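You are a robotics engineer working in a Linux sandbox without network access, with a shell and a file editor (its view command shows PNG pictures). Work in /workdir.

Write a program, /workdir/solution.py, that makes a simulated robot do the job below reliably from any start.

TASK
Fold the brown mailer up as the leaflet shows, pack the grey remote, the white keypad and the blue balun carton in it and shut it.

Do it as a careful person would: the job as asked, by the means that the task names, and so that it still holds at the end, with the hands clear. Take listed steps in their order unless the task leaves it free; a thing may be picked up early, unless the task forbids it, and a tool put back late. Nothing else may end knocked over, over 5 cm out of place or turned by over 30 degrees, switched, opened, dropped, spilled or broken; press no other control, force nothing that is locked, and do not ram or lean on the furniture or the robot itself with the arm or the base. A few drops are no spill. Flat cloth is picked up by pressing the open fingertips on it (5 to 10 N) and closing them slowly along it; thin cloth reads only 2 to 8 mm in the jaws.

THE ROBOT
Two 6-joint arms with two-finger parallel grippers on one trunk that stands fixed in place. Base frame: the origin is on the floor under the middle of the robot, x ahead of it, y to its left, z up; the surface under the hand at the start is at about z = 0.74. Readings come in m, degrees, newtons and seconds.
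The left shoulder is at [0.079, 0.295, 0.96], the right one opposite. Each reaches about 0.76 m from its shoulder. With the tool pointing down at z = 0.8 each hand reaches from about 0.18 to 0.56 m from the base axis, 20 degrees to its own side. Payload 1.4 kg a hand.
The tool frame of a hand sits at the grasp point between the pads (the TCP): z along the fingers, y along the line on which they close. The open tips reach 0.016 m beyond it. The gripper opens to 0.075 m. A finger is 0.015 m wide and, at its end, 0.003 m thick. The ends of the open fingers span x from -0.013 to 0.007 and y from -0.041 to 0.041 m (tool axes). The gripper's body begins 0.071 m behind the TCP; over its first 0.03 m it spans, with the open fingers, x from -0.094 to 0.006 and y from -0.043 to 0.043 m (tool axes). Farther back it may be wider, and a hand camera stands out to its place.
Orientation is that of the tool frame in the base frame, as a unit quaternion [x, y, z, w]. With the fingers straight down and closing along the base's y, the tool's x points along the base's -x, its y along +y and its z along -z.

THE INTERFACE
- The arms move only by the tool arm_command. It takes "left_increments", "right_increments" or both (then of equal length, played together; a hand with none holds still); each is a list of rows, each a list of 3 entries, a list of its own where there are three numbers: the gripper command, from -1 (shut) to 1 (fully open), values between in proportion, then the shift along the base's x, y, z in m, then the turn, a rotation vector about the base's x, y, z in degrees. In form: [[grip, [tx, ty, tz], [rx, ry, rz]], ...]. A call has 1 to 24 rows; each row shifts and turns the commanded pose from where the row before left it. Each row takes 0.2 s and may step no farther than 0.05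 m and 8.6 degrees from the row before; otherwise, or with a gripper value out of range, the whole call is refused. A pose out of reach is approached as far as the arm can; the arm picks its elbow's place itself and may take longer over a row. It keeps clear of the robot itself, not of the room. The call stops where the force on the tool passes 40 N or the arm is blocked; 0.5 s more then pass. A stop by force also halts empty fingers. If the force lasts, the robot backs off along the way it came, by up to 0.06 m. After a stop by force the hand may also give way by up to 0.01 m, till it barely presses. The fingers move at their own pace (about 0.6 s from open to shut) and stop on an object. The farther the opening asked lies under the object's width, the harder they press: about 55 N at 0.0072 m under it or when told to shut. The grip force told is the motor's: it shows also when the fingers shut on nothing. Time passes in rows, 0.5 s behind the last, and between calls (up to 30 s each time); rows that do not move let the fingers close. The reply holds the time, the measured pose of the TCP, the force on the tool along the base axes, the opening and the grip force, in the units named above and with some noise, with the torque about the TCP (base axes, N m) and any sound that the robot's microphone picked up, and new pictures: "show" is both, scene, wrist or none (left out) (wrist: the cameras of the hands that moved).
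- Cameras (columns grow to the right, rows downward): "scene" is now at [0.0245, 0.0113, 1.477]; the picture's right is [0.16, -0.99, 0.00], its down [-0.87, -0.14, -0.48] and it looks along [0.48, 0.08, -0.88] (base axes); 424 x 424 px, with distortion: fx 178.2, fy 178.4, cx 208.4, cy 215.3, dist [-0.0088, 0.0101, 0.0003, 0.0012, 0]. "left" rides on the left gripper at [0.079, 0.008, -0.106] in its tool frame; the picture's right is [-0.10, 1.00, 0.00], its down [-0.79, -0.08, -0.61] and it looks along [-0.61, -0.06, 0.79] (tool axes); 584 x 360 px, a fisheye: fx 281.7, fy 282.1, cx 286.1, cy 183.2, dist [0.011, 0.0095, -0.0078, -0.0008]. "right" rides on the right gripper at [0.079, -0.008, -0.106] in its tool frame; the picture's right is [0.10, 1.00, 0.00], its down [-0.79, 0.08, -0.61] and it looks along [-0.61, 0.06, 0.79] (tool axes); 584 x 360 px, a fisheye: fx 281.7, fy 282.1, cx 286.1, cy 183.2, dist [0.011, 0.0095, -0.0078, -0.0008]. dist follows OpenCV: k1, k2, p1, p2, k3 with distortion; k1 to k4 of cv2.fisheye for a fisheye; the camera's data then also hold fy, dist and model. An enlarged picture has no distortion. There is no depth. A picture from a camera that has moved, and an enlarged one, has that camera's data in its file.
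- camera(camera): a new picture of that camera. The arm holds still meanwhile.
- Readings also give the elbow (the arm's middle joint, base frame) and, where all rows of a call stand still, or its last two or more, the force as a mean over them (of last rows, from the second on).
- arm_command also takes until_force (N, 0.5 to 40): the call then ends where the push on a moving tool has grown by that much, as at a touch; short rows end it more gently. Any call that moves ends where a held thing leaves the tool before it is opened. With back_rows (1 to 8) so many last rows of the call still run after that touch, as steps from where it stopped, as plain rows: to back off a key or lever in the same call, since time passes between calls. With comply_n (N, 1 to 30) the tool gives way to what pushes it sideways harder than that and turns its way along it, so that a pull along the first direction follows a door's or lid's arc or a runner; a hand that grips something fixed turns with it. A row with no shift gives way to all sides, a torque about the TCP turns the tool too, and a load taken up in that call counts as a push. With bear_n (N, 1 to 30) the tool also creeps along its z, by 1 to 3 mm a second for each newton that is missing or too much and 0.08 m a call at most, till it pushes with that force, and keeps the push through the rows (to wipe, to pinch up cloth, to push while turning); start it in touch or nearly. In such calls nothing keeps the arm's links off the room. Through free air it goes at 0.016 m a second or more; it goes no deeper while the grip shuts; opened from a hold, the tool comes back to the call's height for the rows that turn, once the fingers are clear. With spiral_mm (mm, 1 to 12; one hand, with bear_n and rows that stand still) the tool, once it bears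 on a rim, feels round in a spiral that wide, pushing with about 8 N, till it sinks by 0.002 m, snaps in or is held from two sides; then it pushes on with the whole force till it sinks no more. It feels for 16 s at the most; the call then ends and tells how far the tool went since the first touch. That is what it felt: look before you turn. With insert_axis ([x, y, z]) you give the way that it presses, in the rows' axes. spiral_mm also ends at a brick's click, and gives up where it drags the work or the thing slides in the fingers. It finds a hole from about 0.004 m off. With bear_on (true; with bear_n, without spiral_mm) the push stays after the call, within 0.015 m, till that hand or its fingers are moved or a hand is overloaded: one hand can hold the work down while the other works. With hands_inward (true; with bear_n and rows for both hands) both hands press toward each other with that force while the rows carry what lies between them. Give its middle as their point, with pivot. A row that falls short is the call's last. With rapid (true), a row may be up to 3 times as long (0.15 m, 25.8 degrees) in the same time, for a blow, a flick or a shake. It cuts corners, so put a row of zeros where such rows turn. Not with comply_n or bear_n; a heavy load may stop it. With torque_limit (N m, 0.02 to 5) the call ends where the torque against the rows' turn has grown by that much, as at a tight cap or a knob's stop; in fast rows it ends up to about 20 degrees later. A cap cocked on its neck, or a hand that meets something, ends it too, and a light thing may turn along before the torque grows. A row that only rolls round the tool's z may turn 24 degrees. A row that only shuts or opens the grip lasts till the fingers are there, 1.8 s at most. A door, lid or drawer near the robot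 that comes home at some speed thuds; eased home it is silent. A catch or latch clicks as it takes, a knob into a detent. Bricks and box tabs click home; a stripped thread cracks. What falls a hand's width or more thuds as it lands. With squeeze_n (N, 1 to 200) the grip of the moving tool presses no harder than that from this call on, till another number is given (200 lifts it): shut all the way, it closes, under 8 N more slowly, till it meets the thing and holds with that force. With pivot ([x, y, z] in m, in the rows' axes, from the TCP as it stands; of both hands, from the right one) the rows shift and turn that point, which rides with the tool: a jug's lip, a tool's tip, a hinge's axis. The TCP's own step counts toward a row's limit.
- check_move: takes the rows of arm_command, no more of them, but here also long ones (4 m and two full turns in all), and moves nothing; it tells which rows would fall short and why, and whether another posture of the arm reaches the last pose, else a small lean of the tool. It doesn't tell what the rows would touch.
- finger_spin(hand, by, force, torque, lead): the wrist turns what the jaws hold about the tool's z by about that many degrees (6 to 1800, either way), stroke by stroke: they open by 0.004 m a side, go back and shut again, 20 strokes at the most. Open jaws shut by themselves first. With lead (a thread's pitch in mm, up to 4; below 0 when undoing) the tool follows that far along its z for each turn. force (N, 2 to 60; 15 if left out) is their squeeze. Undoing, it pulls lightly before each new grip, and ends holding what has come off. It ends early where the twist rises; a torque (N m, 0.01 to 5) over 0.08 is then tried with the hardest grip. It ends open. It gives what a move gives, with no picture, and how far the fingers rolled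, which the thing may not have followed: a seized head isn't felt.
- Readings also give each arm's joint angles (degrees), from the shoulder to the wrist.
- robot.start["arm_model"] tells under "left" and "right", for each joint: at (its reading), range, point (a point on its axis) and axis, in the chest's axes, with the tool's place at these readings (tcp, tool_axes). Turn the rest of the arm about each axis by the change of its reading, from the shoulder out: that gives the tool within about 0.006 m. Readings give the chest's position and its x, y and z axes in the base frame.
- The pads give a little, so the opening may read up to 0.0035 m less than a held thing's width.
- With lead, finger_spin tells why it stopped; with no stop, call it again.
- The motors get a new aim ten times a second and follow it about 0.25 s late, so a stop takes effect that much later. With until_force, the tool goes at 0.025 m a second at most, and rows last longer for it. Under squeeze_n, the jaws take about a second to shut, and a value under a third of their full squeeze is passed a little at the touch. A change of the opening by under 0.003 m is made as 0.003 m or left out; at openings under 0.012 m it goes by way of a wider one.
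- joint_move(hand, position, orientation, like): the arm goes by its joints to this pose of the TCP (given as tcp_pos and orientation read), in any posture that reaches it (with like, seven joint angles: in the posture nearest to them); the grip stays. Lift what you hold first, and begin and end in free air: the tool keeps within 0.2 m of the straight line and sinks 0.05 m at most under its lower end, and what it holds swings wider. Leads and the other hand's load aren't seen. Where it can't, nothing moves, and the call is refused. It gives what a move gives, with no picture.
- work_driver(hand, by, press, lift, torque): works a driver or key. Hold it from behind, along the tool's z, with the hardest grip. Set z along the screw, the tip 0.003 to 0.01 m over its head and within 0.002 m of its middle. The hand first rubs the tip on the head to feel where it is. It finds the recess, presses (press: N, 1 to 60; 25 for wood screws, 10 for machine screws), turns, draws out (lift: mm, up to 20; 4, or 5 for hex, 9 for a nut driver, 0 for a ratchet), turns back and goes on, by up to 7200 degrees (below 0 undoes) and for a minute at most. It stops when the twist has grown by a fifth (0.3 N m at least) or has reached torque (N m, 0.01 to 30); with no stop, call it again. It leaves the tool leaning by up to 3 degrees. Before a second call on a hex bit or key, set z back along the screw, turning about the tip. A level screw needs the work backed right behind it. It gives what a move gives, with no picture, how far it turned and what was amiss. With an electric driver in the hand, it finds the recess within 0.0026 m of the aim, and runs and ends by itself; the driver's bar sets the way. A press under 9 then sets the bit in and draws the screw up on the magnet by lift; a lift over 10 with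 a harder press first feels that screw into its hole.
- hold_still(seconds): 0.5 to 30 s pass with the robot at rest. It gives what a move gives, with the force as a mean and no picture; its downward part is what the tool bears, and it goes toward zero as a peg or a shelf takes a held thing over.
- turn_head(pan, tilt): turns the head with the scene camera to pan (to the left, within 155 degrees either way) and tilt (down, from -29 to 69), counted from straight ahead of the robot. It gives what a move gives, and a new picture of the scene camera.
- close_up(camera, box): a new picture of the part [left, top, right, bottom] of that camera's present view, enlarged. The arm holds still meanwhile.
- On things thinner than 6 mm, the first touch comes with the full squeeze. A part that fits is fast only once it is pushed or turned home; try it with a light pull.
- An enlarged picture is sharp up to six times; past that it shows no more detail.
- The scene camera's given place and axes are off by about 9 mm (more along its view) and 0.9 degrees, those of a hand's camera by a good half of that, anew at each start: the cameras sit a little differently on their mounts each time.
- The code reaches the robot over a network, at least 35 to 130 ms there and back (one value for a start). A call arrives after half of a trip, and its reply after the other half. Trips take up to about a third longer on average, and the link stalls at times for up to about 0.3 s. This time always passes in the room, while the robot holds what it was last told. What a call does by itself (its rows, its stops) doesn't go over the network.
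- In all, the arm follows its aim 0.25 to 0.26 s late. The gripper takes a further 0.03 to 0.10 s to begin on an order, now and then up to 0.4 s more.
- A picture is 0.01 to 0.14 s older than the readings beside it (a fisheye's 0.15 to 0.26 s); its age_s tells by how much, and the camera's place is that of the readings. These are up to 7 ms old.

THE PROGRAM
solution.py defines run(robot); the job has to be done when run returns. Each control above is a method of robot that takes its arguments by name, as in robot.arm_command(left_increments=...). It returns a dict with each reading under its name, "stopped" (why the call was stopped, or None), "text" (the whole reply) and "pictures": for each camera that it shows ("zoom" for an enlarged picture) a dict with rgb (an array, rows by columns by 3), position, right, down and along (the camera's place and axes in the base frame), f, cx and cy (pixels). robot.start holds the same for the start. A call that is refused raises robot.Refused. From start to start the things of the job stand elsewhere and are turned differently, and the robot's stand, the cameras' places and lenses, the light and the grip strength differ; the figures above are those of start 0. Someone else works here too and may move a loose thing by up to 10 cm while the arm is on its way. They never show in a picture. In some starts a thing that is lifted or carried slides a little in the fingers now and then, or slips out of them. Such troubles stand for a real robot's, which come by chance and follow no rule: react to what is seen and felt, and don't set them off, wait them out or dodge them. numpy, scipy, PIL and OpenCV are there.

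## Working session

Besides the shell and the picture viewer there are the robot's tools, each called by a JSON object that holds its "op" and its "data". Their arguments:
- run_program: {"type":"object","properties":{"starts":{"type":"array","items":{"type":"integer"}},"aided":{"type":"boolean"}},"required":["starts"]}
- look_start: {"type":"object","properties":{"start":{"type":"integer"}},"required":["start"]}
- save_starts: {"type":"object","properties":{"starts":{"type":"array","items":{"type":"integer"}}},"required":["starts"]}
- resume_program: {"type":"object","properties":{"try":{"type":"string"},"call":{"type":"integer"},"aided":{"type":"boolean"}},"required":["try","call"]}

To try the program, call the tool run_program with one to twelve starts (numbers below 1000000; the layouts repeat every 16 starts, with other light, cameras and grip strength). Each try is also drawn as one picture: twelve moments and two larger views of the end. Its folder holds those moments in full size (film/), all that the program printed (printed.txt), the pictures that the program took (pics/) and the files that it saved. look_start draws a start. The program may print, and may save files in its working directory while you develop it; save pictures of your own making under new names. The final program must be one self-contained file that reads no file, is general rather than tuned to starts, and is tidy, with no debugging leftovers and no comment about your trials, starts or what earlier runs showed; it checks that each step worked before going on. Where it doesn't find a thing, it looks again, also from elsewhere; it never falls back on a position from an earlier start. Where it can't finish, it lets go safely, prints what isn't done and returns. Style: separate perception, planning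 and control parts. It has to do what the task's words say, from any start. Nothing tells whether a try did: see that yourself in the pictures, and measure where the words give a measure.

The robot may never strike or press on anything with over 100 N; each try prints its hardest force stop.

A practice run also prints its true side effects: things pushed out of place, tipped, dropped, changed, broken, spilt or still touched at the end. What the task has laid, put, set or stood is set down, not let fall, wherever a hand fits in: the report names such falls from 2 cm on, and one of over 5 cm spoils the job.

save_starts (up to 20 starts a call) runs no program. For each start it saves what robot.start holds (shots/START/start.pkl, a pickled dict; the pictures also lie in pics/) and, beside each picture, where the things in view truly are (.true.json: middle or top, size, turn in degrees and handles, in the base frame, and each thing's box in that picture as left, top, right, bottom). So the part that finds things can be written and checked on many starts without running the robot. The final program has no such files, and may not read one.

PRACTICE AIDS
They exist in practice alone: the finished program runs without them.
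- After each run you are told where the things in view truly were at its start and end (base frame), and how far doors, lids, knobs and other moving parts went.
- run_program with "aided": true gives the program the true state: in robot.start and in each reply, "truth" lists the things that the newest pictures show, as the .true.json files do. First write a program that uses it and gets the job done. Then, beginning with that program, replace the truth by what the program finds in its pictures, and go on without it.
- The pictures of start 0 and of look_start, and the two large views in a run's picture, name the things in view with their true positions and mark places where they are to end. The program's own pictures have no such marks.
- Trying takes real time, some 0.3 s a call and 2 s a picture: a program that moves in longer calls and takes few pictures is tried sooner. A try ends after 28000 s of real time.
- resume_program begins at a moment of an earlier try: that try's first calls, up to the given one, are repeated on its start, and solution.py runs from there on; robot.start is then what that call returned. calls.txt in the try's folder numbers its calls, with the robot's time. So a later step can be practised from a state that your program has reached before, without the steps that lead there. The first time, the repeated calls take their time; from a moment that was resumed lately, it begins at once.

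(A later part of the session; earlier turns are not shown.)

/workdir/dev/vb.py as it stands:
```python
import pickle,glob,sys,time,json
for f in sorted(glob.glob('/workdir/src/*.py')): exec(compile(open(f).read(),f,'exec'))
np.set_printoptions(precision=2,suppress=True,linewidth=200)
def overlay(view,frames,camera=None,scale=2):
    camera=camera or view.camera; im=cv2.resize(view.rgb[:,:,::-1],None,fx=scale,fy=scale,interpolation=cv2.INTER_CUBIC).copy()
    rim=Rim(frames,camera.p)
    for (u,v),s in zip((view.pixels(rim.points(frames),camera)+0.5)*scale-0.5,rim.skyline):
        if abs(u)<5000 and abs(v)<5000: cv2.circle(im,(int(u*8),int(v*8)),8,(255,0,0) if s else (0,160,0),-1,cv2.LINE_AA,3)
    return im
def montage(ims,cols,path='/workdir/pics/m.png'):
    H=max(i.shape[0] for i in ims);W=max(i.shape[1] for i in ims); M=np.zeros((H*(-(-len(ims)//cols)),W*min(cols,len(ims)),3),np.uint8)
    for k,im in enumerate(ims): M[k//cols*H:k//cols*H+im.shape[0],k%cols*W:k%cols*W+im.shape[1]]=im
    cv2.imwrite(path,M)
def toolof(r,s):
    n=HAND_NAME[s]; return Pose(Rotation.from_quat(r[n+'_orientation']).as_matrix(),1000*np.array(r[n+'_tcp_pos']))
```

```bash
cd /workdir; cat src/g_job.py
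```

```text
# ---------------------------------------------------------------------------
# The job
# ---------------------------------------------------------------------------

class Unfinished(Exception):
    """A step failed again and again."""


PITCHES = (0, -15, 15, -30, 30)
HEAD_TURNS = ((0, 60), (12, 55), (-12, 55), (0, 64))


class Job:
    def __init__(self, robot):
        self.arms = Arms(robot)
        self.eyes = Eyes(robot, self.arms)
        self.hands = Hands(self.arms, self.eyes)
        self.latched, self.packed, self.inside, self.reserved = set(), [], None, None

    def steps(self):
        return [('find the mailer and the items', self.get_bearings),
                ('make room for the mailer', self.make_room),
                ('fold the front wall', self.fold_front),
                ('fold the back wall', self.fold_back),
                ('fold the ears', self.fold_ears),
                ('fold and lock the side walls', self.lock_sides),
                ('pack the items', self.pack),
                ("fold the lid's tuck and wings", self.fold_lid_flaps),
                ('shut the mailer', self.shut)]

    def insist(self, what, done, act, look, tries=4):
        """Acts and looks until something is done. After a setback the hands let go and the eyes start afresh."""
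        for attempt in range(tries):
            if done():
                return
            try:
                act(attempt)
                look()
            except Setback as setback:
                print(f'Setback, {what}: {setback}')
                self.hands.withdraw()
                try:
                    look()
                except Setback as setback:
                    print(f'Setback, {what}: {setback}')
        if not done():
            raise Unfinished(what)

    def insist_on_fold(self, name, least, act, loose, tries=4):
        what = f'the {name} folded' if isinstance(name, str) else f'the {HAND_NAME[name[1]]} {name[0]} folded'
        self.insist(what, lambda: self.eyes.folds[name] >= least, act,
                    lambda: self.eyes.look({name: least + 10}, {}, loose={name: (-10, 110), **loose}), tries)

    def search_missing(self):
        for item in ITEMS:
            if item not in self.eyes.items and item not in self.packed:
                self.hands.search(item)

    def survey(self):
        self.hands.stand_aside()
        self.eyes.find_blank()
        self.eyes.survey()
        self.reserved = work_area(self.eyes.plan, self.eyes.place)
        if self.eyes.calibrated:
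            self.search_missing()

    def get_bearings(self):
        eyes, hands = self.eyes, self.hands

        def calibrate(attempt):
            eyes.turn_head(*HEAD_TURNS[attempt])
            self.survey()
            self.arms.errors = eyes.calibrate(hands.look_round())
            for side in SIDES:
                self.arms.take_stock(side)

        self.insist('the arms calibrated', lambda: eyes.calibrated, calibrate, lambda: None)
        eyes.items.clear()
        eyes.last_places.clear()

    def allowed_cells(self, item):
        plan = self.eyes.plan
        taken = plan.covered([place(item_corners(other)) for other, place in self.eyes.items.items() if other != item], 28)
        return (cv2.erode(self.eyes.free.astype(np.uint8), plan.disc(12)) > 0) & ~taken

    def nearer_first(self, item):
        return sorted(SIDES, key=lambda s: norm(self.eyes.last_places[item].p - shoulder(s)))

    def part_items(self, attempt):
        """Draws an item away from another on or against which it lies, the fallen one first. False where all lie apart."""
        eyes = self.eyes
        places = {item: place for item, place in eyes.last_places.items() if item not in self.packed}
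        crowded = [item for item in places if item_gap(item, places) < min(12 + 5 * attempt, 24)]
        if not crowded:
            return False
        item = eyes.fallen if eyes.fallen in crowded else crowded[0]
        pull = parting_pull(item, places, eyes.plan, eyes.free, self.reserved)
        side, eyes.last_places[item] = self.nearer_first(item)[0], places[item].shifted(pull / 2)
        self.hands.draw(side, places[item].p + 1.5 * ITEM_HEIGHT * UP, pull)
        return True

    def packing_side(self, item, least):
        sides = self.nearer_first(item) if item in self.eyes.items else []
        return next((s for s in sides if best_grip(self.hands.room(s), self.eyes.items[item], least=least)), None)

    def is_stowed(self, item):
        return item in self.eyes.items and not self.reserved[self.eyes.plan.cells(self.eyes.items[item](footprint(item, -6)))].any()

    def stow(self, item, attempt):
        """Brings an item a step nearer to a place out of the mailer's way, if it can be one where a hand takes it from straight above.
        One that is too far off is drawn nearer first; one with no room on its side is laid on the flat blank for the other hand."""
        eyes, hands = self.eyes, self.hands
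        if self.part_items(attempt):
            return
        if item not in eyes.items:
            raise Setback(f'the {item} is not to be seen')
        place, rooms = eyes.items[item], {s: hands.room(s) for s in SIDES}
        grips = {s: best_grip(rooms[s], place, PITCHES) for s in self.nearer_first(item)}
        takers = [s for s in grips if grips[s]]
        if not takers:
            side, top = next(iter(grips)), place.p + ITEM_HEIGHT * UP
            return hands.draw(side, top, 70 * unit((vec(400, -250 * side, 0) - top) * (1, 1, 0)))
        clear = free_places(item, eyes.plan, self.allowed_cells(item) & ~self.reserved, place.p[:2])
        options = [(clear, s, s, pitches) for pitches in ((0,), PITCHES) for s in takers]
        if eyes.folds['front'] < 20:
            options += [(free_places(item, eyes.plan, self.allowed_cells(item), vec(400, 0)), s, -s, (0,)) for s in takers]
        for places, side, next_side, pitches in options:
            goal = stowing_place(places, rooms[side], grips[side], rooms[next_side], pitches)
            if goal:
                hands.take(side, item, PITCHES)
                held = hands.load[3]
                hands.put_down(goal if np.trace(held.R.T @ grips[side].R) > 1 else goal @ Pose(turn_z(180)))
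                return hands.stand_aside()
        raise Setback(f'there is no place for the {item}')

    def stow_all(self):
        self.insist('the items found', lambda: len(self.eyes.items) == len(ITEMS), self.part_items, self.survey, tries=6)
        for item in sorted(ITEMS, key=lambda item: norm(self.eyes.items[item].p - WALLS_PLACE.p), reverse=True):
            self.insist(f'the {item} out of the way', lambda: self.is_stowed(item), lambda n: self.stow(item, n), self.survey, tries=10)

    def make_room(self):
        eyes, hands = self.eyes, self.hands

        def drag(_):
            hands.slide(drag_paths(eyes.place, *drag_stroke(eyes.place), eyes.front_edge()), 20)

        self.stow_all()
        self.insist('the blank in the middle', lambda: blank_is_placed(eyes.place), drag, eyes.find_blank, tries=16)
        self.survey()
        self.stow_all()

    def fold_front(self):
        eyes, hands = self.eyes, self.hands

        def peel():
            for tilt, force in ((4, 15), (4, 18), (6, 14)):
                eyes.look()
                if hands.peel(tilt, force):
                    return
            raise Setback('the front edge slipped off the finger')

        def act(_):
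            start = eyes.folds['front']
            if start > 25:
                hands.press(-1, 'floor, clear of the front')
                hands.reach_round_front(start)
            else:
                hands.press(-1, 'back panel')
                if eyes.folds['back'] < 8:
                    peel()
                hands.reach_under_front()
                hands.press(-1, 'floor, clear of the front')
                eyes.look({'back': 14, 'front': 5}, loose={'back': (0, 30)})
            hands.fold_front(start)
            hands.rest(1)

        self.insist_on_fold('front', 60, act, {'back': (0, 30)}, tries=5)
        hands.rest(-1)

    def fold_back(self):
        eyes, hands = self.eyes, self.hands

        def square_up():
            if not back_in_reach(eyes.place, eyes.fence):
                self.hold_wall(-1, back_place(eyes.fence))
                hands.rest(-1)
                eyes.look(loose={'front': (50, 100)})

        def lift(_):
            square_up()
            hands.press(1, 'floor, clear of the lid')
            eyes.look()
            hands.raise_back()
            hands.rest(-1)

        def bend(_):
            square_up()
            hands.press(1, 'side flap')
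            eyes.look()
            hands.fold_back()
            hands.rest(-1)

        self.insist_on_fold('back', 38, lift, {})
        self.insist_on_fold('back', 74, bend, {'front': (40, 100)})
        hands.rest(1)

    def hold_wall(self, side, place=None):
        """Has a hand pinch the front wall, and the mailer stand at place."""
        eyes, hands = self.eyes, self.hands
        fresh = hands.holds[side] != 'front wall'
        if fresh:
            if hands.holds[-side]:
                hands.rest(-side)
                eyes.look(loose={'front': (50, 100)})
            hands.release(side)
            hands.pinch_wall(side)
            eyes.folds['front'] = 89.0
        if fresh or place and abs(wrap(place.yaw - eyes.place.yaw)) > 4:
            if place:
                hands.shift_mailer(side, place)
            eyes.look()

    def fold_ears(self):
        for side in SIDES:
            for wall in ('back', 'front'):
                def act(_):
                    self.hold_wall(-side, ears_place(side))
                    self.hands.fold_ear(side, wall)
                    self.hands.rest(side)

                self.insist_on_fold((wall + ' ear', side), 72, act, {'back': (55, 100)})

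    def lock_sides(self):
        eyes, hands = self.eyes, self.hands
        for side in (-1, 1):
            outer, top, inner = ((name, side) for name in ('outer', 'top', 'inner'))
            locked = {outer: 90.0, top: 88.0, inner: 92.0, 'front': 89.0, 'back': 89.0, ('front ear', side): 90.0, ('back ear', side): 90.0}

            def lift(_):
                self.hold_wall(-side, SIDES_PLACE)
                hands.raise_side(side)
                hands.rest(side)

            def roll(_):
                self.hold_wall(-side, SIDES_PLACE)
                if eyes.folds['back'] < 85:
                    hands.straighten_back(side)
                if hands.roll_side(side):
                    self.latched.add(side)
                hands.rest(side)

            def look():
                eyes.look(locked, {outer: 52.0, top: 37.0, inner: 70.0}, {outer: 50.0, top: 10.0, inner: 10.0}, loose={outer: (30, 95)})
                if eyes.folds[outer] < 78:
                    self.latched.discard(side)

            self.insist_on_fold(outer, 30, lift, {})
            self.insist(f'the {HAND_NAME[side]} wall locked', lambda: side in self.latched, roll, look)
            eyes.settle_folds(locked)

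    def pack(self):
        eyes, hands = self.eyes, self.hands

        def place_mailer(_):
            side = next((s for s in SIDES if hands.holds[s]), -1)
            self.hold_wall(side)
            hands.shift_mailer(side, goal)
            hands.rest(side)

        def look(item=None):
            hands.stand_aside()
            inside = eyes.look_inside()
            if item and inside[item] > self.inside[item] + 900:
                self.packed.append(item)
            self.inside = inside
            eyes.find_items([other for other in ITEMS if other not in self.packed])
            self.search_missing()

        def put_in(item, attempt):
            side = self.packing_side(item, min(6 + 2 * attempt, 11))
            if side is None:
                self.stow(item, attempt)
            elif not self.part_items(attempt):
                hands.take(side, item)
                hands.put_in(len(self.packed))
                hands.rest(side)

        goal = packing_place(eyes.front_edge())
        self.insist('the mailer in place for packing', lambda: not any(hands.holds.values()) and norm(eyes.place.p - goal.p) < 12, place_mailer, look)
        self.reserved = packing_area(eyes.plan, eyes.place)
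        for item in ITEMS:
            self.insist(f'the {item} packed', lambda: item in self.packed, lambda n: put_in(item, n), lambda: look(item), tries=9)

    def fold_lid_flaps(self):
        eyes, hands = self.eyes, self.hands

        def fold_tuck(_):
            hands.pinch_lid(-1)
            eyes.look()
            hands.fold_tuck(1)
            hands.rest(1)
            hands.rest(-1)

        self.insist_on_fold('tuck', 60, fold_tuck, {'lid': (-15, 30)})
        for side in (-1, 1):
            def fold_wing(_):
                self.hold_wall(-side)
                hands.fold_wing(side)
                hands.rest(side)

            self.insist_on_fold(('wing', side), 84, fold_wing, {'lid': (-15, 30)})

    def shut(self):
        eyes, hands = self.eyes, self.hands

        def break_lid(_):
            self.hold_wall(-1)
            hands.shift_mailer(-1, shutting_place(eyes.front_edge()))
            hands.rest(-1)
            eyes.look()
            hands.break_lid(1)
            hands.rest(1)

        def look():
            hands.go(-1, OPEN, hands.poses(-1).side_view(), settle=False)
            eyes.look_at_lid(-1)

        def act(_):
            if not tuck_is_inside(eyes.folds):
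                hands.enter_tuck(1)
                look()
            if tuck_is_inside(eyes.folds):
                hands.press_lid(1)
            hands.rest(1)

        self.insist_on_fold('lid', 20, break_lid, {'lid': (-15, 55)})
        hands.rest(-1)
        self.insist('the lid shut', lambda: eyes.folds['lid'] > 84, act, look)
        hands.rest(-1)


def run(robot):
    job = Job(robot)
    steps = job.steps()
    try:
        while steps:
            steps[0][1]()
            steps.pop(0)
        print('The mailer is folded, packed and shut.')
    except (Unfinished, Setback, robot.Refused) as trouble:
        job.hands.withdraw()
        print(f'Stopped at: {trouble}. Not done: ' + '; '.join(name for name, _ in steps) + '.')
```

```bash
cd /workdir; cat src/f_hands.py
```

```text
class Hands:
    """The single moves of the job. Each goes by what the eyes last saw."""

    def __init__(self, arms, eyes):
        self.arms, self.eyes = arms, eyes
        self.holds = dict.fromkeys(SIDES)
        self.load = None

    def poses(self, side):
        return Poses(side, self.eyes.place, self.eyes.folds)

    def room(self, side, gap=OPEN):
        other = arm_balls(-side, self.arms.tool(-side), self.arms.gap(-side))
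        return Room(side, gap, self.eyes.obstacles(), other)

    def go(self, side, opening, pose, settle=True):
        """Takes a free hand round whatever is in its way to a pose."""
        self.arms.move(side, opening, *self.room(side, opening).route(self.arms.aim[side], pose))
        if settle:
            self.arms.settle(side)

    def rest(self, side):
        if norm(self.arms.aim[side].p - rest_pose(side).p) > 30:
            self.release(side)
            self.go(side, self.arms.opening[side], rest_pose(side), settle=False)

    def stand_aside(self):
        self.arms.move_both({s: [aside_pose(s)] for s in SIDES})

    def release(self, side):
        """Ends a hold on the mailer."""
        hold, self.holds[side] = self.holds[side], None
        if hold == 'lid':
            self.arms.follow(side, 40)
            self.arms.shift(side, -105 * self.arms.aim[side].R[:, 2], speed=100)
        elif hold == 'front wall':
            self.arms.follow(side, 36)
            self.arms.shift(side, 75 * UP, speed=100)
        elif hold == 'lid face':
            self.arms.shift(side, 80 * UP)
        elif hold:
            self.arms.shift(side, (HOLDS[hold][1] + 5) * UP, speed=FAST)
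            self.arms.take_stock(side)

    def withdraw(self):
        """After a setback: puts down what is held and takes both hands off the work."""
        def free(side):
            if self.load and self.load[0] == side:
                self.put_down(self.load[2])
            elif not self.holds[side] and self.room(side, self.arms.gap(side)).clearance(self.arms.tool(side)) < 20:
                self.arms.shift(side, -50 * self.arms.aim[side].R[:, 2] + 15 * UP)
            self.rest(side)

        for side in sorted(SIDES, key=lambda s: bool(self.holds[s])):
            for _ in range(3):
                try:
                    free(side)
                    break
                except Setback:
                    self.load = None

    # The flat blank

    def look_round(self):
        """Both hands look at the blank from several sides. Gives the sightings."""
        sightings = []
        for side in SIDES:
            for pose in viewpoints(self.room(side), self.eyes.mounts[side], self.eyes.place((0, 50, 0)), 6):
                self.go(side, OPEN, pose, settle=False)
                view = self.eyes.hand_view(side)
                sightings.append((side, self.arms.read_tool(side), view))
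            self.go(side, OPEN, aside_pose(side), settle=False)
        return sightings

    def slide(self, paths, force):
        """Presses shut fingers on something flat and draws it along."""
        arms, pressing = self.arms, {}
        for side, path in paths.items():
            self.go(side, 0, path[0].shifted(45 * UP), settle=False)
            arms.move(side, path[0].shifted(18 * UP))
            height = arms.touch(side, 18)
            if height is None:
                raise Setback('the fingers met nothing to press on')
            path = [pose.shifted(arms.tool(side).p - path[0].p) for pose in path]
            pull = 0.4 * unit(path[-1].p - path[0].p)
            pressing[side] = [leaning(side, path[0], -force * UP)] + [leaning(side, pose, force * (pull - UP)) for pose in path]
        arms.move_both({s: path[:1] for s, path in pressing.items()}, CREEP)
        arms.move_both({s: path[1:] for s, path in pressing.items()}, 150)
        arms.move_both({s: [path[-1].shifted(45 * UP)] for s, path in paths.items()}, 100)
        for side in paths:
            arms.take_stock(side)
        arms.move_both({s: [rest_pose(s)] for s in paths})

    # The items

    def draw(self, side, top, pull):
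        """Slides an item by a finger on its top."""
        self.slide({side: pressing_path(side, [top + share * pull for share in np.linspace(-0.1, 1, 13)])[0]}, 11)

    def search(self, item):
        """Looks for an item with the hands' cameras."""
        for side in SIDES:
            found = False
            for pose in lookouts(side):
                if not found and self.room(side).clearance(pose) > SAFE:
                    self.go(side, OPEN, pose, settle=False)
                    found = self.eyes.item_in_sight(side, item)
            self.rest(side)
            if found:
                return

    def _come_over(self, side, item, pitches):
        """Brings the open hand over an item. Gives the item's place and the grip for it."""
        place = self.eyes.items.get(item)
        grip = place and best_grip(self.room(side), place, pitches, 0)
        if grip is None:
            raise Setback(f'the {item} is not where the hand can take it')
        self.go(side, OPEN, (place @ grip).shifted(85 * UP), settle=False)
        return place, grip

    def _come_round(self, side, item, pitches):
        """Lowers the open fingers on either side of an item, and looks on the way in case it is moved meanwhile."""
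        arms, eyes = self.arms, self.eyes
        for chances_left in (3, 2, 1, 0):
            place, _ = self._come_over(side, item, pitches)
            if not eyes.item_below(side, item):
                self.rest(side)
                eyes.find_items([item])
            if chances_left and item in eyes.items and norm(eyes.items[item].p - place.p) > 25:
                continue
            place, grip = self._come_over(side, item, pitches)
            arms.move(side, (place @ grip).shifted(22 * UP))
            arms.settle(side)
            arms.touch(side, 22)
            height = arms.tool(side).p[2] - (place @ grip).p[2]
            arms.follow(side, (place @ grip).shifted((height + 3.5) * UP))
            moved = chances_left > 1 and eyes.item_below(side, item, 0.7) and norm(eyes.items[item].p - place.p) > 14
            if height < 6 and not moved:
                return place, grip
            arms.shift(side, 50 * UP, speed=FAST)
        raise Setback(f'a finger came down on something beside the {item}')

    def take(self, side, item, pitches=(0,)):
        """Grips an item across its width and lifts it a little."""
        arms = self.arms
        place, grip = self._come_round(side, item, pitches)
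        arms.follow(side, 0, squeeze_n=25)
        if not -6 < arms.gap(side) - ITEMS[item][1] < 3:
            arms.follow(side, OPEN, squeeze_n=200)
            raise Setback(f'the jaws did not shut across the {item}')
        del self.eyes.items[item]
        self.load = (side, item, place, grip)
        self.carry((place @ grip).shifted(32 * UP), speed=100)

    def carry(self, *path, speed=150, **options):
        side, item, _, grip = self.load
        try:
            ended = self.arms.move(side, *path, speed=speed, holding=True, **options)
            if self.arms.gap(side) < ITEMS[item][1] - 8:
                raise Setback(f'the {item} has slipped out of the fingers')
            return ended
        except Setback:
            if self.arms.gap(side) < ITEMS[item][1] - 8:
                self.eyes.note_fall(item, self.arms.tool(side) @ grip.inverse())
                self.load = None
                self.arms.follow(side, 30, squeeze_n=200)
            raise

    def put_down(self, place):
        side, item, _, grip = self.load
        self.carry(*level_path(side, self.arms.aim[side], (place @ grip).shifted(32 * UP)))
        self.carry((place @ grip).shifted(10 * UP), speed=SLOW)
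        self.arms.touch(side, 10, 7, holding=True)
        self.load = None
        self.arms.follow(side, min(OPEN, ITEMS[item][1] + 18), squeeze_n=200)
        self.arms.shift(side, 60 * UP, speed=FAST)
        self.eyes.items[item] = self.eyes.last_places[item] = place

    def put_in(self, level):
        """Lays the held item on the pile in the mailer."""
        side, item = self.load[:2]
        arms, poses = self.arms, self.poses(side)
        beside, height = poses.packing(62, 300, -20), 27 + level * ITEM_HEIGHT
        self.carry(*level_path(side, arms.aim[side], beside), poses.packing(112, 195, -15), poses.packing(112, 0, -15))
        arms.settle(side)
        self.carry(poses.packing(100), speed=SLOW)
        for _ in range(2):
            if self.carry(poses.packing(height), speed=CREEP, until_force=10):
                break
        way_out = [poses.packing(80), poses.packing(108, 0, -15), poses.packing(112, 195, -15), poses.packing(112, 300, -30)]
        if arms.tool(side).p[2] - poses.packing(height).p[2] > 8:
            self.carry(*way_out[1:])
            raise Setback(f'something is in the way of the {item}')
        self.load = None
        arms.follow(side, arms.gap(side) + 8, squeeze_n=200)
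        arms.move(side, *way_out, speed=150)

    # Holding the mailer

    def press(self, side, hold):
        """Presses the card to the table with the shut fingers and leaves them pressing."""
        if self.holds[side] == hold:
            return
        self.release(side)
        arms, poses = self.arms, self.poses(side)
        spot, over, R, force = HOLDS[hold]
        self.go(side, 0, poses.at(vec(*spot, over), R), settle=False)
        arms.move(side, poses.at(vec(*spot, 25), R))
        arms.settle(side, 3, tries=1)
        self.holds[side] = hold
        if arms.touch(side, 25) is None:
            raise Setback('the fingers met nothing to press on')
        touched = poses.where(arms.tool(side))
        arms.follow(side, *(poses.at(touched, R, force=-share * force * UP) for share in (0.5, 1)), speed=30)
        arms.follow(side, arms.aim[side], arms.aim[side], bear_n=(3 - force) * R[2, 2], bear_on=True)

    def _pinch(self, side, hold):
        self.holds[side] = hold
        self.arms.follow(side, 0)
        if not 0.7 < self.arms.gap(side) < 4.5:
            raise Setback(f'the jaws did not shut on the {hold} alone')

    def pinch_wall(self, side):
        poses, angle = self.poses(side), self.eyes.folds['front']
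        self.go(side, 44, poses.front_wall(angle, 70))
        self.arms.follow(side, poses.front_wall(angle))
        self._pinch(side, 'front wall')
        self.arms.follow(side, poses.front_wall())

    def shift_mailer(self, side, place):
        """Slides the mailer by its pinched front wall."""
        goal = Poses(side, place, self.eyes.folds)
        self.arms.follow(side, goal.front_wall(rise=3), goal.front_wall(), speed=70)
        self.eyes.place = place

    def pinch_lid(self, side):
        poses = self.poses(side)
        self.go(side, *poses.lid_edge(70, 36, 20, 40, 73, out=105))
        self.arms.follow(side, poses.lid_edge(70, 36, 20, 40, 73)[1])
        self._pinch(side, 'lid')

    # Folding. Card springs back, so each crease is bent well past its angle and kept there for a while.

    def peel(self, tilt, force):
        """With the back panel held, pushes a finger against the front edge and lifts it by friction alone.
        That leaves a slight fold in the back crease, so that fingers fit under either end."""
        arms, poses = self.arms, self.poses(1)
        self.go(1, OPEN, poses.peel(vec(45, -134, 50), tilt))
        arms.move(1, poses.peel(vec(45, -134, 14), tilt))
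        arms.touch(1, 14)
        down = poses.where(arms.tool(1), OPEN / 2)
        arms.follow(1, poses.peel(down, tilt, -4 * UP), poses.peel(down + (0, 18, 0), tilt, (0, 3, -4)), speed=CREEP)
        edge = np.minimum(poses.where(arms.tool(1), OPEN / 2), (np.inf, np.inf, down[2]))
        path, crease = [poses.peel(edge, tilt, (0, force, -9))] * 2, edge + (0, 179.5, 0)
        for angle in (1, 2, 3.5, 5, 8, 11, 16, 24, 32, 44):
            outward = spoke(90 - angle)
            path.append(poses.peel(crease + 179.5 * outward, tilt, UP - force * outward))
        arms.follow(1, *path)
        lifted = (poses.where(arms.tool(1), OPEN / 2) - crease) @ outward > 169.5
        if lifted:
            arms.wait(4)
        arms.shift(1, poses.place.R @ (0, -50, 20), speed=FAST)
        return lifted

    def reach_under_front(self):
        """Slips a finger under the front, and with it makes sure of the slight fold in the back crease."""
        poses = self.poses(1)
        gap, under = poses.front(0, 32, rise=14, x=62)
        before = under.shifted(poses.place.R @ (9.8, -36.7, 0))
        self.go(1, gap, before.shifted(50 * UP))
        self.arms.move(1, before)
        self.arms.follow(1, under, *(poses.under_floor(angle, 2) for angle in (15, 30, 45)))
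        self.arms.wait(7)
        self.arms.follow(1, *(poses.under_floor(angle) for angle in (30, 15)), under)
        self.arms.touch(1, 14)

    def reach_round_front(self, angle):
        poses = self.poses(1)
        self.go(1, *poses.front(angle, 90, rise=20))
        self.arms.follow(1, poses.front(angle, 85)[1], poses.front(angle)[1])

    def fold_front(self, start):
        poses, path = self.poses(1), []
        for angle, radius in ((10, 33), (25, 38), (45, 44), (70, 47), (90, 47), (110, 47), (130, 47), (145, 47)):
            path += poses.front(angle, radius, 5) if angle > start else ()
        self.arms.follow(1, *path, speed=45)
        self.arms.wait(10)
        way_out = [poses.front(angle) for angle in (120, 95, 70)] + [poses.front(67, 85), poses.front(67, 85, rise=50)]
        self.arms.follow(1, *(pose for _, pose in way_out), speed=100)

    def raise_back(self):
        poses, start = self.poses(-1), max(16, self.eyes.folds['back'])
        self.go(-1, 60, poses.under_lid(start, x=165, lower=18).shifted(60 * UP))
        self.arms.follow(-1, poses.under_lid(start, x=165, lower=18), speed=100)
        self.arms.follow(-1, poses.under_lid(start, x=110, lower=18), poses.under_lid(start, 1))
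        self.arms.follow(-1, *(poses.under_lid(angle, 2.5) for angle in (30, 45, 60, 75, 92) if angle > start), speed=70)
        self.arms.wait(8)
        self.arms.follow(-1, *(poses.under_lid(angle) for angle in (75, 60, 45)), poses.under_lid(45, x=180), speed=100)

    def fold_back(self):
        poses, start = self.poses(-1), self.eyes.folds['back'] - 3
        self.go(-1, 0, poses.behind_lid(start, x=BESIDE_WING, off=10))
        self.arms.follow(-1, poses.behind_lid(start, off=10), speed=100)
        steps = ((60, 2.5), (75, 2.5), (90, 3), (105, 3), (120, 3.5), (135, 4), (148, 4))
        self.arms.follow(-1, *(poses.behind_lid(angle, force) for angle, force in steps if angle > start), speed=70)
        self.arms.wait(10)
        self.arms.follow(-1, *(poses.behind_lid(angle) for angle in (125, 105, 85, 75)), poses.behind_lid(75, x=BESIDE_WING), speed=100)

    def straighten_back(self, side):
        poses, start = self.poses(side), min(70, self.eyes.folds['back'])
        self.go(side, 0, poses.behind_wing(start, x=200, off=20))
        self.arms.follow(side, poses.behind_wing(start, off=20), speed=100)
        self.arms.follow(side, poses.behind_wing(80, 1), poses.behind_wing(97, 1))
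        self.arms.wait(5)
        self.arms.follow(side, poses.behind_wing(72, off=15), poses.behind_wing(72, x=200, off=15), speed=100)

    def fold_ear(self, side, wall):
        arms, poses = self.arms, self.poses(side)
        if wall == 'back':
            before, behind = poses.ear(wall, -22, radius=85), poses.ear(wall, -22, off=12)
        else:
            behind = poses.ear(wall, -10, off=12)
            before = behind.shifted(70 * UP)
        self.go(side, 0, before)
        arms.follow(side, behind, speed=120)
        arms.follow(side, *(poses.ear(wall, angle, 2.5) for angle in (*range(0, 121, 15), 133, 148)), speed=70)
        arms.wait(10)
        clear = poses.ear(wall, 60, radius=80)
        arms.follow(side, *(poses.ear(wall, angle) for angle in (120, 95, 75, 60)), clear, clear.shifted(60 * UP), speed=100)

    def raise_side(self, side):
        """The holding hand tips the mailer, so that a finger fits under the side flap and can lift it."""
        arms, poses, held = self.arms, self.poses(side), self.arms.aim[-side]
        self.go(side, 0, poses.flap(270, 70), settle=False)
        arms.follow(-side, self.poses(-side).tipped(7) @ poses.place.inverse() @ held)
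        arms.move(side, poses.flap(262, 16))
        arms.settle(side)
        arms.follow(side, poses.flap(255, 12), poses.flap(190, 12))
        arms.move_both({-side: [held], side: [poses.flap(160, 11)]}, SLOW)
        arms.follow(side, *(poses.outer_wall(angle) for angle in (15, 30, 45, 60, 77, 92)))
        arms.wait(5)
        arms.follow(side, poses.outer_wall(70, 0), poses.outer_wall(50, 0), poses.flap(200, 45, 45), poses.flap(270, 35, 45), speed=100)

    def roll_side(self, side):
        """Rolls the side flap over the ears and pushes its tabs into the floor. True where they were heard to click."""
        arms, poses, clicks = self.arms, self.poses(side), self.arms.clicks
        self.go(side, *poses.roll(235, 80, 45, 69, 20))
        for step in ROLL_PATH:
            arms.follow(side, *poses.roll(*step, force=(-2, 0, 0) if step[0] < 60 else None), speed=50)
        for squeeze, push in ((13, 18), (16, 24), (11, 26)):
            arms.follow(side, *poses.roll(89, 21, 0, 0, 40))
            arms.wait(2)
            arms.follow(side, poses.roll(89, 22, 0, 8, 44)[1], squeeze_n=squeeze)
            for z, down in ((16, 0), (13, 5), (13, push - 6)):
                arms.follow(side, poses.roll(89, z, 0, 8, 46, (0, 0, -down))[1], speed=15)
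            arms.follow(side, *poses.roll(90, 13, 0, 16, 46, (0, 0, -push)), squeeze_n=200)
            arms.wait(2)
            if arms.clicks > clicks:
                arms.follow(side, poses.roll(90, 13, 0, 16, 46, (0, 0, -25))[1], speed=15)
                arms.wait(1.5)
                break
            arms.follow(side, poses.roll(89, 21, 0, 16, 40)[1])
        arms.follow(side, *poses.roll(85, 30, 0, 24, 46))
        arms.shift(side, -75 * arms.aim[side].R[:, 2])
        return arms.clicks > clicks

    def fold_tuck(self, side):
        """The stiff crease bends the wrist aside, so the finger's lag sets how hard it leans into the next step."""
        arms, poses, held = self.arms, self.poses(side), self.arms.aim[-side]
        self.go(side, *poses.lid_edge(25, 157, -27, 56, 60, out=90))
        arms.follow(side, poses.lid_edge(25, 157, -27, 56, 50)[1], poses.lid_edge(25, 157, -8, 56, 50)[1])
        angle, force = -5.0, 8.0
        for _ in range(16):
            goal = min(angle + 18, 122)
            gap, pose = poses.tuck(goal, force)
            brace = leaning(-side, held, -poses.lid.R[:, 2] * force * max(cos(goal), 0), held.inverse()(pose(FINGERTIP)))
            arms.move_both({side: [gap, pose], -side: [brace]}, SLOW)
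            _, along, inward = poses.where(arms.tool(side), gap / 2, poses.lid)
            angle = atan2(inward, along - 123.4 - LID_LENGTH)
            force = np.clip(force + 0.2 * (goal - angle), 3, 16)
            if angle > 117:
                break
        arms.wait(5)
        way_out = [poses.lid_edge(25, 112, 48, 56, 50), poses.lid_edge(25, 140, 48, 56, 50), poses.lid_edge(25, 140, 48, 56, 60, out=90)]
        arms.move_both({side: [pose for _, pose in way_out], -side: [held]}, SLOW)

    def fold_wing(self, side):
        arms, poses, held = self.arms, self.poses(side), self.arms.aim[-side]
        self.go(side, 0, poses.wing(-15, out=56))
        arms.follow(side, poses.wing(-10, off=12), speed=120)
        arms.follow(side, *(poses.wing(angle, 3.5) for angle in range(15, 121, 15)), speed=45)
        arms.move_both({side: [poses.wing(angle, force) for angle, force in ((135, 4), (150, 5), (165, 6.5), (175, 7))],
                        -side: [leaning(-side, held, -3 * poses.place.R[:, 1])]}, SLOW)
        arms.wait(6)
        arms.move_both({side: [poses.wing(angle) for angle in (150, 120, 95, 75, 60)] + [poses.wing(60, out=56)], -side: [held]}, 100)

    def break_lid(self, side):
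        """Takes the lid by its corner with the tuck and bends its hinge, so that it leans over the mailer."""
        arms, poses, start = self.arms, self.poses(side), self.eyes.folds['lid']
        self.go(side, *poses.lid_corner(start, gap=38, rise=50, behind=-40, to_front=15))
        arms.follow(side, poses.lid_corner(start, gap=38, rise=35, behind=12, to_front=0)[1])
        arms.settle(side)
        arms.follow(side, poses.lid_corner(start, gap=38, rise=2, behind=12)[1], *poses.lid_corner(start, behind=1))
        steps = [step for step in ((8, 12, 2), (16, 12), (24, 11), (32, 9), (40, 8), (50, 7)) if step[0] > start + 3]
        arms.follow(side, *(poses.lid_corner(*step)[1] for step in [(start + 3, 8, 2)] + steps), speed=40)
        arms.wait(6)
        arms.follow(side, *poses.lid_corner(35, gap=30), *poses.lid_corner(20, gap=40, rise=5), poses.lid_corner(20, gap=40, rise=35)[1])

    def _reach_lid(self, side):
        poses, angle = self.poses(side), self.eyes.folds['lid']
        self.go(side, 0, poses.on_lid(angle, along=130, off=25))
        self.holds[side] = 'lid face'
        self.arms.follow(side, poses.on_lid(angle, off=10))

    def enter_tuck(self, side):
        """One hand brings the lid down, and stays on it, while the other bends the tuck in behind the front wall."""
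        arms, lid, tuck = self.arms, self.poses(side), self.poses(-side)
        start, bent_to = self.eyes.folds['lid'], self.eyes.folds['tuck']
        self._reach_lid(side)
        self.go(-side, 0, tuck.on_tuck(start, bent_to, off=30))
        for angle, bend, on_lid, on_tuck in ((0, bent_to, 1, 1), (39, 100, 4, 3.5), (46, 120, 8, 7), (52, 122, 11, 7),
                                             (58, 120, 13, 7), (65, 116, 13, 7)):
            angle = max(angle, start + 2)
            arms.move_both({side: [lid.on_lid(angle, on_lid, 3)], -side: [tuck.on_tuck(angle, bend, on_tuck)]}, 40)
        arms.follow(-side, tuck.on_tuck(65, 95), tuck.on_tuck(65, 95, off=40).shifted(20 * UP))

    def press_lid(self, side):
        if not self.holds[side]:
            self._reach_lid(side)
        poses, start = self.poses(side), self.eyes.folds['lid']
        steps = [(angle, force) for angle, force in ((72, 17), (80, 19), (86, 21)) if angle > start]
        self.arms.follow(side, *(poses.on_lid(*step) for step in steps + [(90, 23), (90, 28)]), speed=30)
        self.arms.wait(10)
```

```bash
cd /workdir; cat src/b_model.py; cat dev/lk.py; cat dev/wrap.py; cat dev/mk.sh
```

```text
# ---------------------------------------------------------------------------
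# The mailer. Its frame lies on the table under the middle of its floor: x to the right, y toward the lid.
# Every panel is given where it lies in the flat blank; a fold is 0 when flat and 90 when the mailer is shut.
# ---------------------------------------------------------------------------

CARD = 3.0
HALF_WIDTH, HALF_DEPTH = 98.3, 56.5
LID_HINGE, LID_LENGTH, TUCK_LENGTH = vec(0, 56.5, 68.4), 109.4, 61.0


def spoke(angle):
    """A direction in the mailer's y-z plane: up at 0, toward the front at 90."""
    return vec(0, -sin(angle), cos(angle))


def arc(x, y, radius, angles):
    return [(x + radius * cos(a), y + radius * sin(a)) for a in angles]


def mirrored(points):
    return [(-x, y) for x, y in reversed(points)]


def make_panels():
    """name: (parent, point on the crease, axis of the fold, anticlockwise outline)."""
    middle = {
        'floor': (None, 0, [(98.3, -56.5), (98.3, 56.5)]),
        'front': ('floor', -56.5, arc(0, -123, 11, (80, 50, 25, 0)) + [(94.8, -123), (94.8, -56.5)]),
        'back': ('floor', 56.5, [(94.8, 56.5), (94.8, 123.4)]),
        'lid': ('back', 123.4, [(87.1, 123.4), (87.1, 232.8)]),
        'tuck': ('lid', 232.8, [(82.3, 232.8)] + arc(62.3, 273.8, 20, (0, 22, 45, 68, 90)))}
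    right = {
        'front ear': ('front', 94.8, [(94.8, -121), (121, -120), (146.5, -107), (146.5, -63), (143, -59.5), (94.8, -59.5)]),
        'back ear': ('back', 94.8, [(94.8, 59.5), (143, 59.5), (146.5, 63), (146.5, 107), (121, 120), (94.8, 121)]),
        'wing': ('lid', 87.1, [(87.1, 126.5), (100, 128.5), (113, 135.5), (128, 151), (144.5, 174), (144.5, 208), (87.1, 227)]),
        'outer': ('floor', 98.3, [(98.3, -57.5), (165.3, -57.5), (165.3, 57.5), (98.3, 57.5)]),
        'top': ('outer', 165.3, [(165.3, -53.6), (172.2, -53.6), (172.2, 53.6), (165.3, 53.6)]),
        'inner': ('top', 172.2, [(172.2, -53.6), (237, -50.7), (237, 50.7), (172.2, 53.6)])}
    panels = {name: (parent, vec(0, y, CARD / 2), vec(np.sign(y), 0, 0), np.array(half + mirrored(half)))
              for name, (parent, y, half) in middle.items()}
    for side in SIDES:
        for name, (parent, x, outline) in right.items():
            panels[name, side] = ((parent, side) if parent in right else parent, vec(side * x, 0, CARD / 2), vec(0, -side, 0),
                                  np.array(outline if side > 0 else mirrored(outline)))
    return panels


PANELS = make_panels()


def panel_frames(place, folds):
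    """Where each panel is when the floor lies at place and the creases are folded so far."""
    frames = {}
    for name, (parent, crease, axis, _) in PANELS.items():
        if parent is None:
            frames[name] = place
        else:
            R = turn(axis * folds.get(name, 0.0))
            frames[name] = frames[parent] @ Pose(R, crease - R @ crease)
    return frames


def mailer_corners(place, folds):
    return np.vstack([frame(np.column_stack([outline, np.full(len(outline), CARD / 2)]))
                      for frame, (_, _, _, outline) in zip(panel_frames(place, folds).values(), PANELS.values())])


def tuck_is_inside(folds):
    """Whether the tuck's end has gone down behind the front wall."""
    end = LID_HINGE + LID_LENGTH * spoke(folds['lid']) + TUCK_LENGTH * spoke(folds['lid'] + folds['tuck'])
    return folds['lid'] > 64 and end[1] > -HALF_DEPTH - 10


def blank_outlines(place):
    return [place(np.column_stack([outline, np.zeros(len(outline))])) for _, _, _, outline in PANELS.values()]


# ---------------------------------------------------------------------------
# The items, in the order of packing, with their length and width
# ---------------------------------------------------------------------------

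ITEMS = {'remote': (118.0, 42.0), 'keypad': (88.0, 42.0), 'balun carton': (76.0, 50.0)}
ITEM_HEIGHT = 16.0


def item_corners(item):
    return np.array([(1, 1, 0), (-1, 1, 0), (-1, -1, 0), (1, -1, 0)]) * (*ITEMS[item], 0) / 2
exec(open('/workdir/dev/vb.py').read())
def short(n): return n if isinstance(n,str) else {'front ear':'fear','back ear':'bear'}.get(n[0],n[0])+'RL'[n[1]<0]
def rundir(n): return sorted(glob.glob('/workdir/runs/%s*'%n))[0]
def looks(n): return pickle.load(open(rundir(n)+'/looks.pkl','rb'))
def recs(n): return pickle.load(open(rundir(n)+'/rec.pkl','rb'))
def viewof(L):
    rgb=cv2.imdecode(L['png'],1); R,p=L['cam']
    v=View(dict(rgb=rgb,f=L['f'][0],fy=L['f'][1],cx=L['c'][0],cy=L['c'][1],**L.get('lens',{})),Pose(R,p))
    v.hidden=np.unpackbits(L['hidden'])[:rgb.shape[0]*rgb.shape[1]].reshape(rgb.shape[:2])>0; v.card_redness[v.hidden]=np.nan
    return v
def state(n,k):
    import base64,zlib
    src=open('/workdir/dev/wrap.py').read(); g=globals(); g['R_']=None; exec(src[src.index('def _load'):src.index('def _save')],g)
    return _load(pickle.loads(zlib.decompress(base64.b64decode(open(rundir(n)+'/state_%d.b64'%k).read()))),{})
if __name__=='__main__' and len(sys.argv)>2 and sys.argv[0].endswith('lk.py'):
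    ims=[]
    for a in sys.argv[1:]:
        if '_' in a: run_=a; continue
        L=[L for L in looks(run_) if L['n']==int(a.rstrip('r'))][0]; v=viewof(L); R,p,f,q=L['out']
        ims.append(v.rgb[:,:,::-1].copy() if a[-1]=='r' else overlay(v,panel_frames(Pose(R,p),f),scale=1))
    montage(ims,3)
import traceback as _tb, base64 as _b64, zlib as _zl, time as _time
def _short(n): return n if isinstance(n,str) else {'front ear':'fear','back ear':'bear'}.get(n[0],n[0])+'RL'[n[1]<0]
_TN={'remote':'grey remote','keypad':'white keypad','balun carton':'blue balun carton'}
def _fmt(a):
    if isinstance(a,Pose): return '(%.0f,%.0f,%.0f)'%(a.p[0],a.p[1],a.yaw)
    if isinstance(a,float): return '%.0f'%a
    return '' if isinstance(a,(dict,list)) else str(a)
def _moved(c,name):
    f=getattr(c,name)
    def g(self,*a,**k):
        n0=R_.n
        try: out=f(self,*a,**k)
        except Setback as e: dbg('>',name,*map(_fmt,a),'#%d-%d'%(n0,R_.n),'SETBACK',str(e)[:110]); raise
        if R_.n>n0: dbg('>',name,*map(_fmt,a),'#%d-%d t%.0f'%(n0,R_.n,R_.t),_fmt(out) if isinstance(out,(bool,np.bool_)) else '')
        return out
    setattr(c,name,g)
for _n in [n for n in vars(Hands) if n[0]!='_' and n not in ('poses','room','go','rest','release','stand_aside','carry')]: _moved(Hands,_n)
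_fit=Tracker.fit; _LOOKS=[]
def _fit2(self,place,guesses,ranges,far=False):
    P,f,q=_fit(self,place,guesses,ranges,far); t=R_.truth.get('brown mailer'); s=''
    names=[k for k in FOLD_NAMES if k in ranges or any(abs(g[k]-f[k])>6 for g in guesses) or (_short(k) in R_.fresh and abs(R_.ang[_short(k)]-f[k])>7)]
    if t:
        T=R_.box()
        if 'gauge' in _G and _G['gauge'] is not None: e=(_G['gauge']@T).inverse()@P; s='err %.0f,%.0f,%.1f'%(e.p[0],e.p[1],e.yaw)+(' tilt%d'%t['tilt'] if t['tilt']>1 else '')
    dbg('  look #%d'%R_.n,'FAR' if far else '',_fmt(P),'q%.2f'%q,s,' '.join('%s=%.0f'%(_short(k),f[k])+('/%.0f%s'%(R_.ang[_short(k)],'' if _short(k) in R_.fresh else '?') if _short(k) in R_.ang else '') for k in names))
    v=self.view; _LOOKS.append(dict(n=R_.n,png=cv2.imencode('.png',v.rgb)[1],cam=(v.camera.R,v.camera.p),f=v.focus,c=v.centre,lens=dict(model='fisheye',dist=v.distortion) if v.fisheye else {},hidden=np.packbits(v.hidden),place=(place.R,place.p),guesses=guesses,ranges=ranges,far=far,out=(P.R,P.p,f,q),
        truth=t and _G.get('gauge') and ((_G['gauge']@T).R,(_G['gauge']@T).p),ang=dict(R_.ang),fresh=set(R_.fresh)))
    return P,f,q
Tracker.fit=_fit2; _G={}
_cal=Eyes.calibrate
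def _cal2(self,s):
    out=_cal(self,s)
    if R_.truth: _G['gauge']=self.place@R_.box().inverse(); dbg('gauge',self.place.p-R_.box().p,_G['gauge'].yaw)
    return out
Eyes.calibrate=_cal2
_note=Eyes._note_item
def _note2(self,item,place):
    t=R_.truth.get(_TN[item]); s=''
    if t and place and _G.get('gauge'): T=_G['gauge']@flat_pose(1000*t['centre'][0],1000*t['centre'][1],t['yaw']+90); e=T.inverse()@place; s='err %.0f,%.0f,%.0f'%(e.p[0],e.p[1],wrap(e.yaw,180))
    if t and _G.get('gauge') is None: s=''
    old=self.__dict__.setdefault('_said',{}).get(item)
    if not place or not old or norm(old.p-place.p)>3: dbg('  item #%d'%R_.n,item,_fmt(place),s)
    self._said[item]=place
    return _note(self,item,place)
Eyes._note_item=_note2
_li=Eyes.look_inside
def _li2(self):
    o=_li(self); dbg('  inside',[int(v) for v in o.values()]); return o
Eyes.look_inside=_li2
class _P(_pickle.Pickler):
    def persistent_id(s,o): return 'robot' if o is R_ else None
    def reducer_override(s,o):
        return (_make,(type(o).__name__,),o.__dict__) if type(o).__name__ in _CLS else NotImplemented
_CLS=('Pose','Arms','Eyes','Hands','Job','View','Plan','ArmErrors')
def _dump(o):
    if o is R_: return ('@robot',)
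    if type(o).__name__ in _CLS:
        if id(o) in _seen: return ('@ref',id(o))
        _seen.add(id(o)); d=dict(o.__dict__)
        if isinstance(o,View): d={k:(np.zeros(v.shape[:2],bool) if k=='light' else v) for k,v in d.items() if k in('camera','focus','centre','fisheye','distortion','light')}
        if isinstance(o,Plan): d={k:(np.zeros(v.shape,bool) if k=='light' else v) for k,v in d.items() if k in('low','cell','xy','height','light')}
        if isinstance(o,Arms): d['reading']={k:v for k,v in d['reading'].items() if k not in('pictures','truth','text','arm_model')}
        return ('@obj',type(o).__name__,id(o),_dump(d))
    if isinstance(o,dict): return {k:_dump(v) for k,v in o.items()}
    if isinstance(o,(list,tuple)): return type(o)(_dump(v) for v in o)
    return o
def _load(o,memo):
    if isinstance(o,tuple) and o and isinstance(o[0],str) and o[0][:1]=='@':
        if o[0]=='@robot': return R_
        if o[0]=='@ref': return memo[o[1]]
        x=memo[o[2]]=object.__new__(globals()[o[1]]); x.__dict__.update(_load(o[3],memo)); return x
    if isinstance(o,dict): return {k:_load(v,memo) for k,v in o.items()}
    if isinstance(o,(list,tuple)): return type(o)(_load(v,memo) for v in o)
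    return o
def _save(job,k):
    global _seen; _seen=set()
    open('state_%d.b64'%R_.n,'wb').write(_b64.b64encode(_zl.compress(_pickle.dumps(_dump((k,job,_G,R_.n,R_.truth,R_.ang))))))
_insist=Job.insist
def _insist2(self,what,done,*a,**k):
    if not done(): _save(self,_G['k']); dbg('--',what,'#%d'%R_.n)
    return _insist(self,what,done,*a,**k)
Job.insist=_insist2
_print=print
def print(*a): dbg('PRINT',*a)
def run(robot):
    global R_,r,A
    R_=r=Rec(robot,STATE is None); k=0; t0=_time.process_time()
    try:
        if STATE:
            k,job,g,R_.n,tr,an=_load(_pickle.loads(_zl.decompress(_b64.b64decode(STATE))),{}); _G.update(g); R_.truth={**tr,**R_.truth}; R_.ang={**an,**R_.ang}
        else: job=Job(R_)
        A=job.arms
        if 'body' in globals(): return body(job)
        for i,(name,step) in list(enumerate(job.steps()))[k:UPTO]:
            _G['k']=i; step()
        _save(job,UPTO); dbg('DONE #%d t%.0f cpu%.0f'%(R_.n,R_.t,_time.process_time()-t0)); _print('DONE')
    except Unfinished as e: dbg('UNFINISHED',e); _print('UNFINISHED',e); job.hands.withdraw()
    except Exception: dbg(_tb.format_exc()[-900:]); _print('CRASH')
    finally: R_.save(); _pickle.dump(_LOOKS,open('looks.pkl','wb'))
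#!/bin/bash
# mk.sh UPTO [statefile|-] [extra files]
cd /workdir; U=${1:-99}; S=${2:--}; shift; shift
( cat src/*.py dev/rec.py dev/wrap.py; echo "UPTO=$U"; if [ "$S" = - ]; then echo "STATE=None"; else echo "STATE='$(cat $S)'"; fi; [ $# -gt 0 ] && cat "$@" ) > solution.py; python3 -m py_compile solution.py
```

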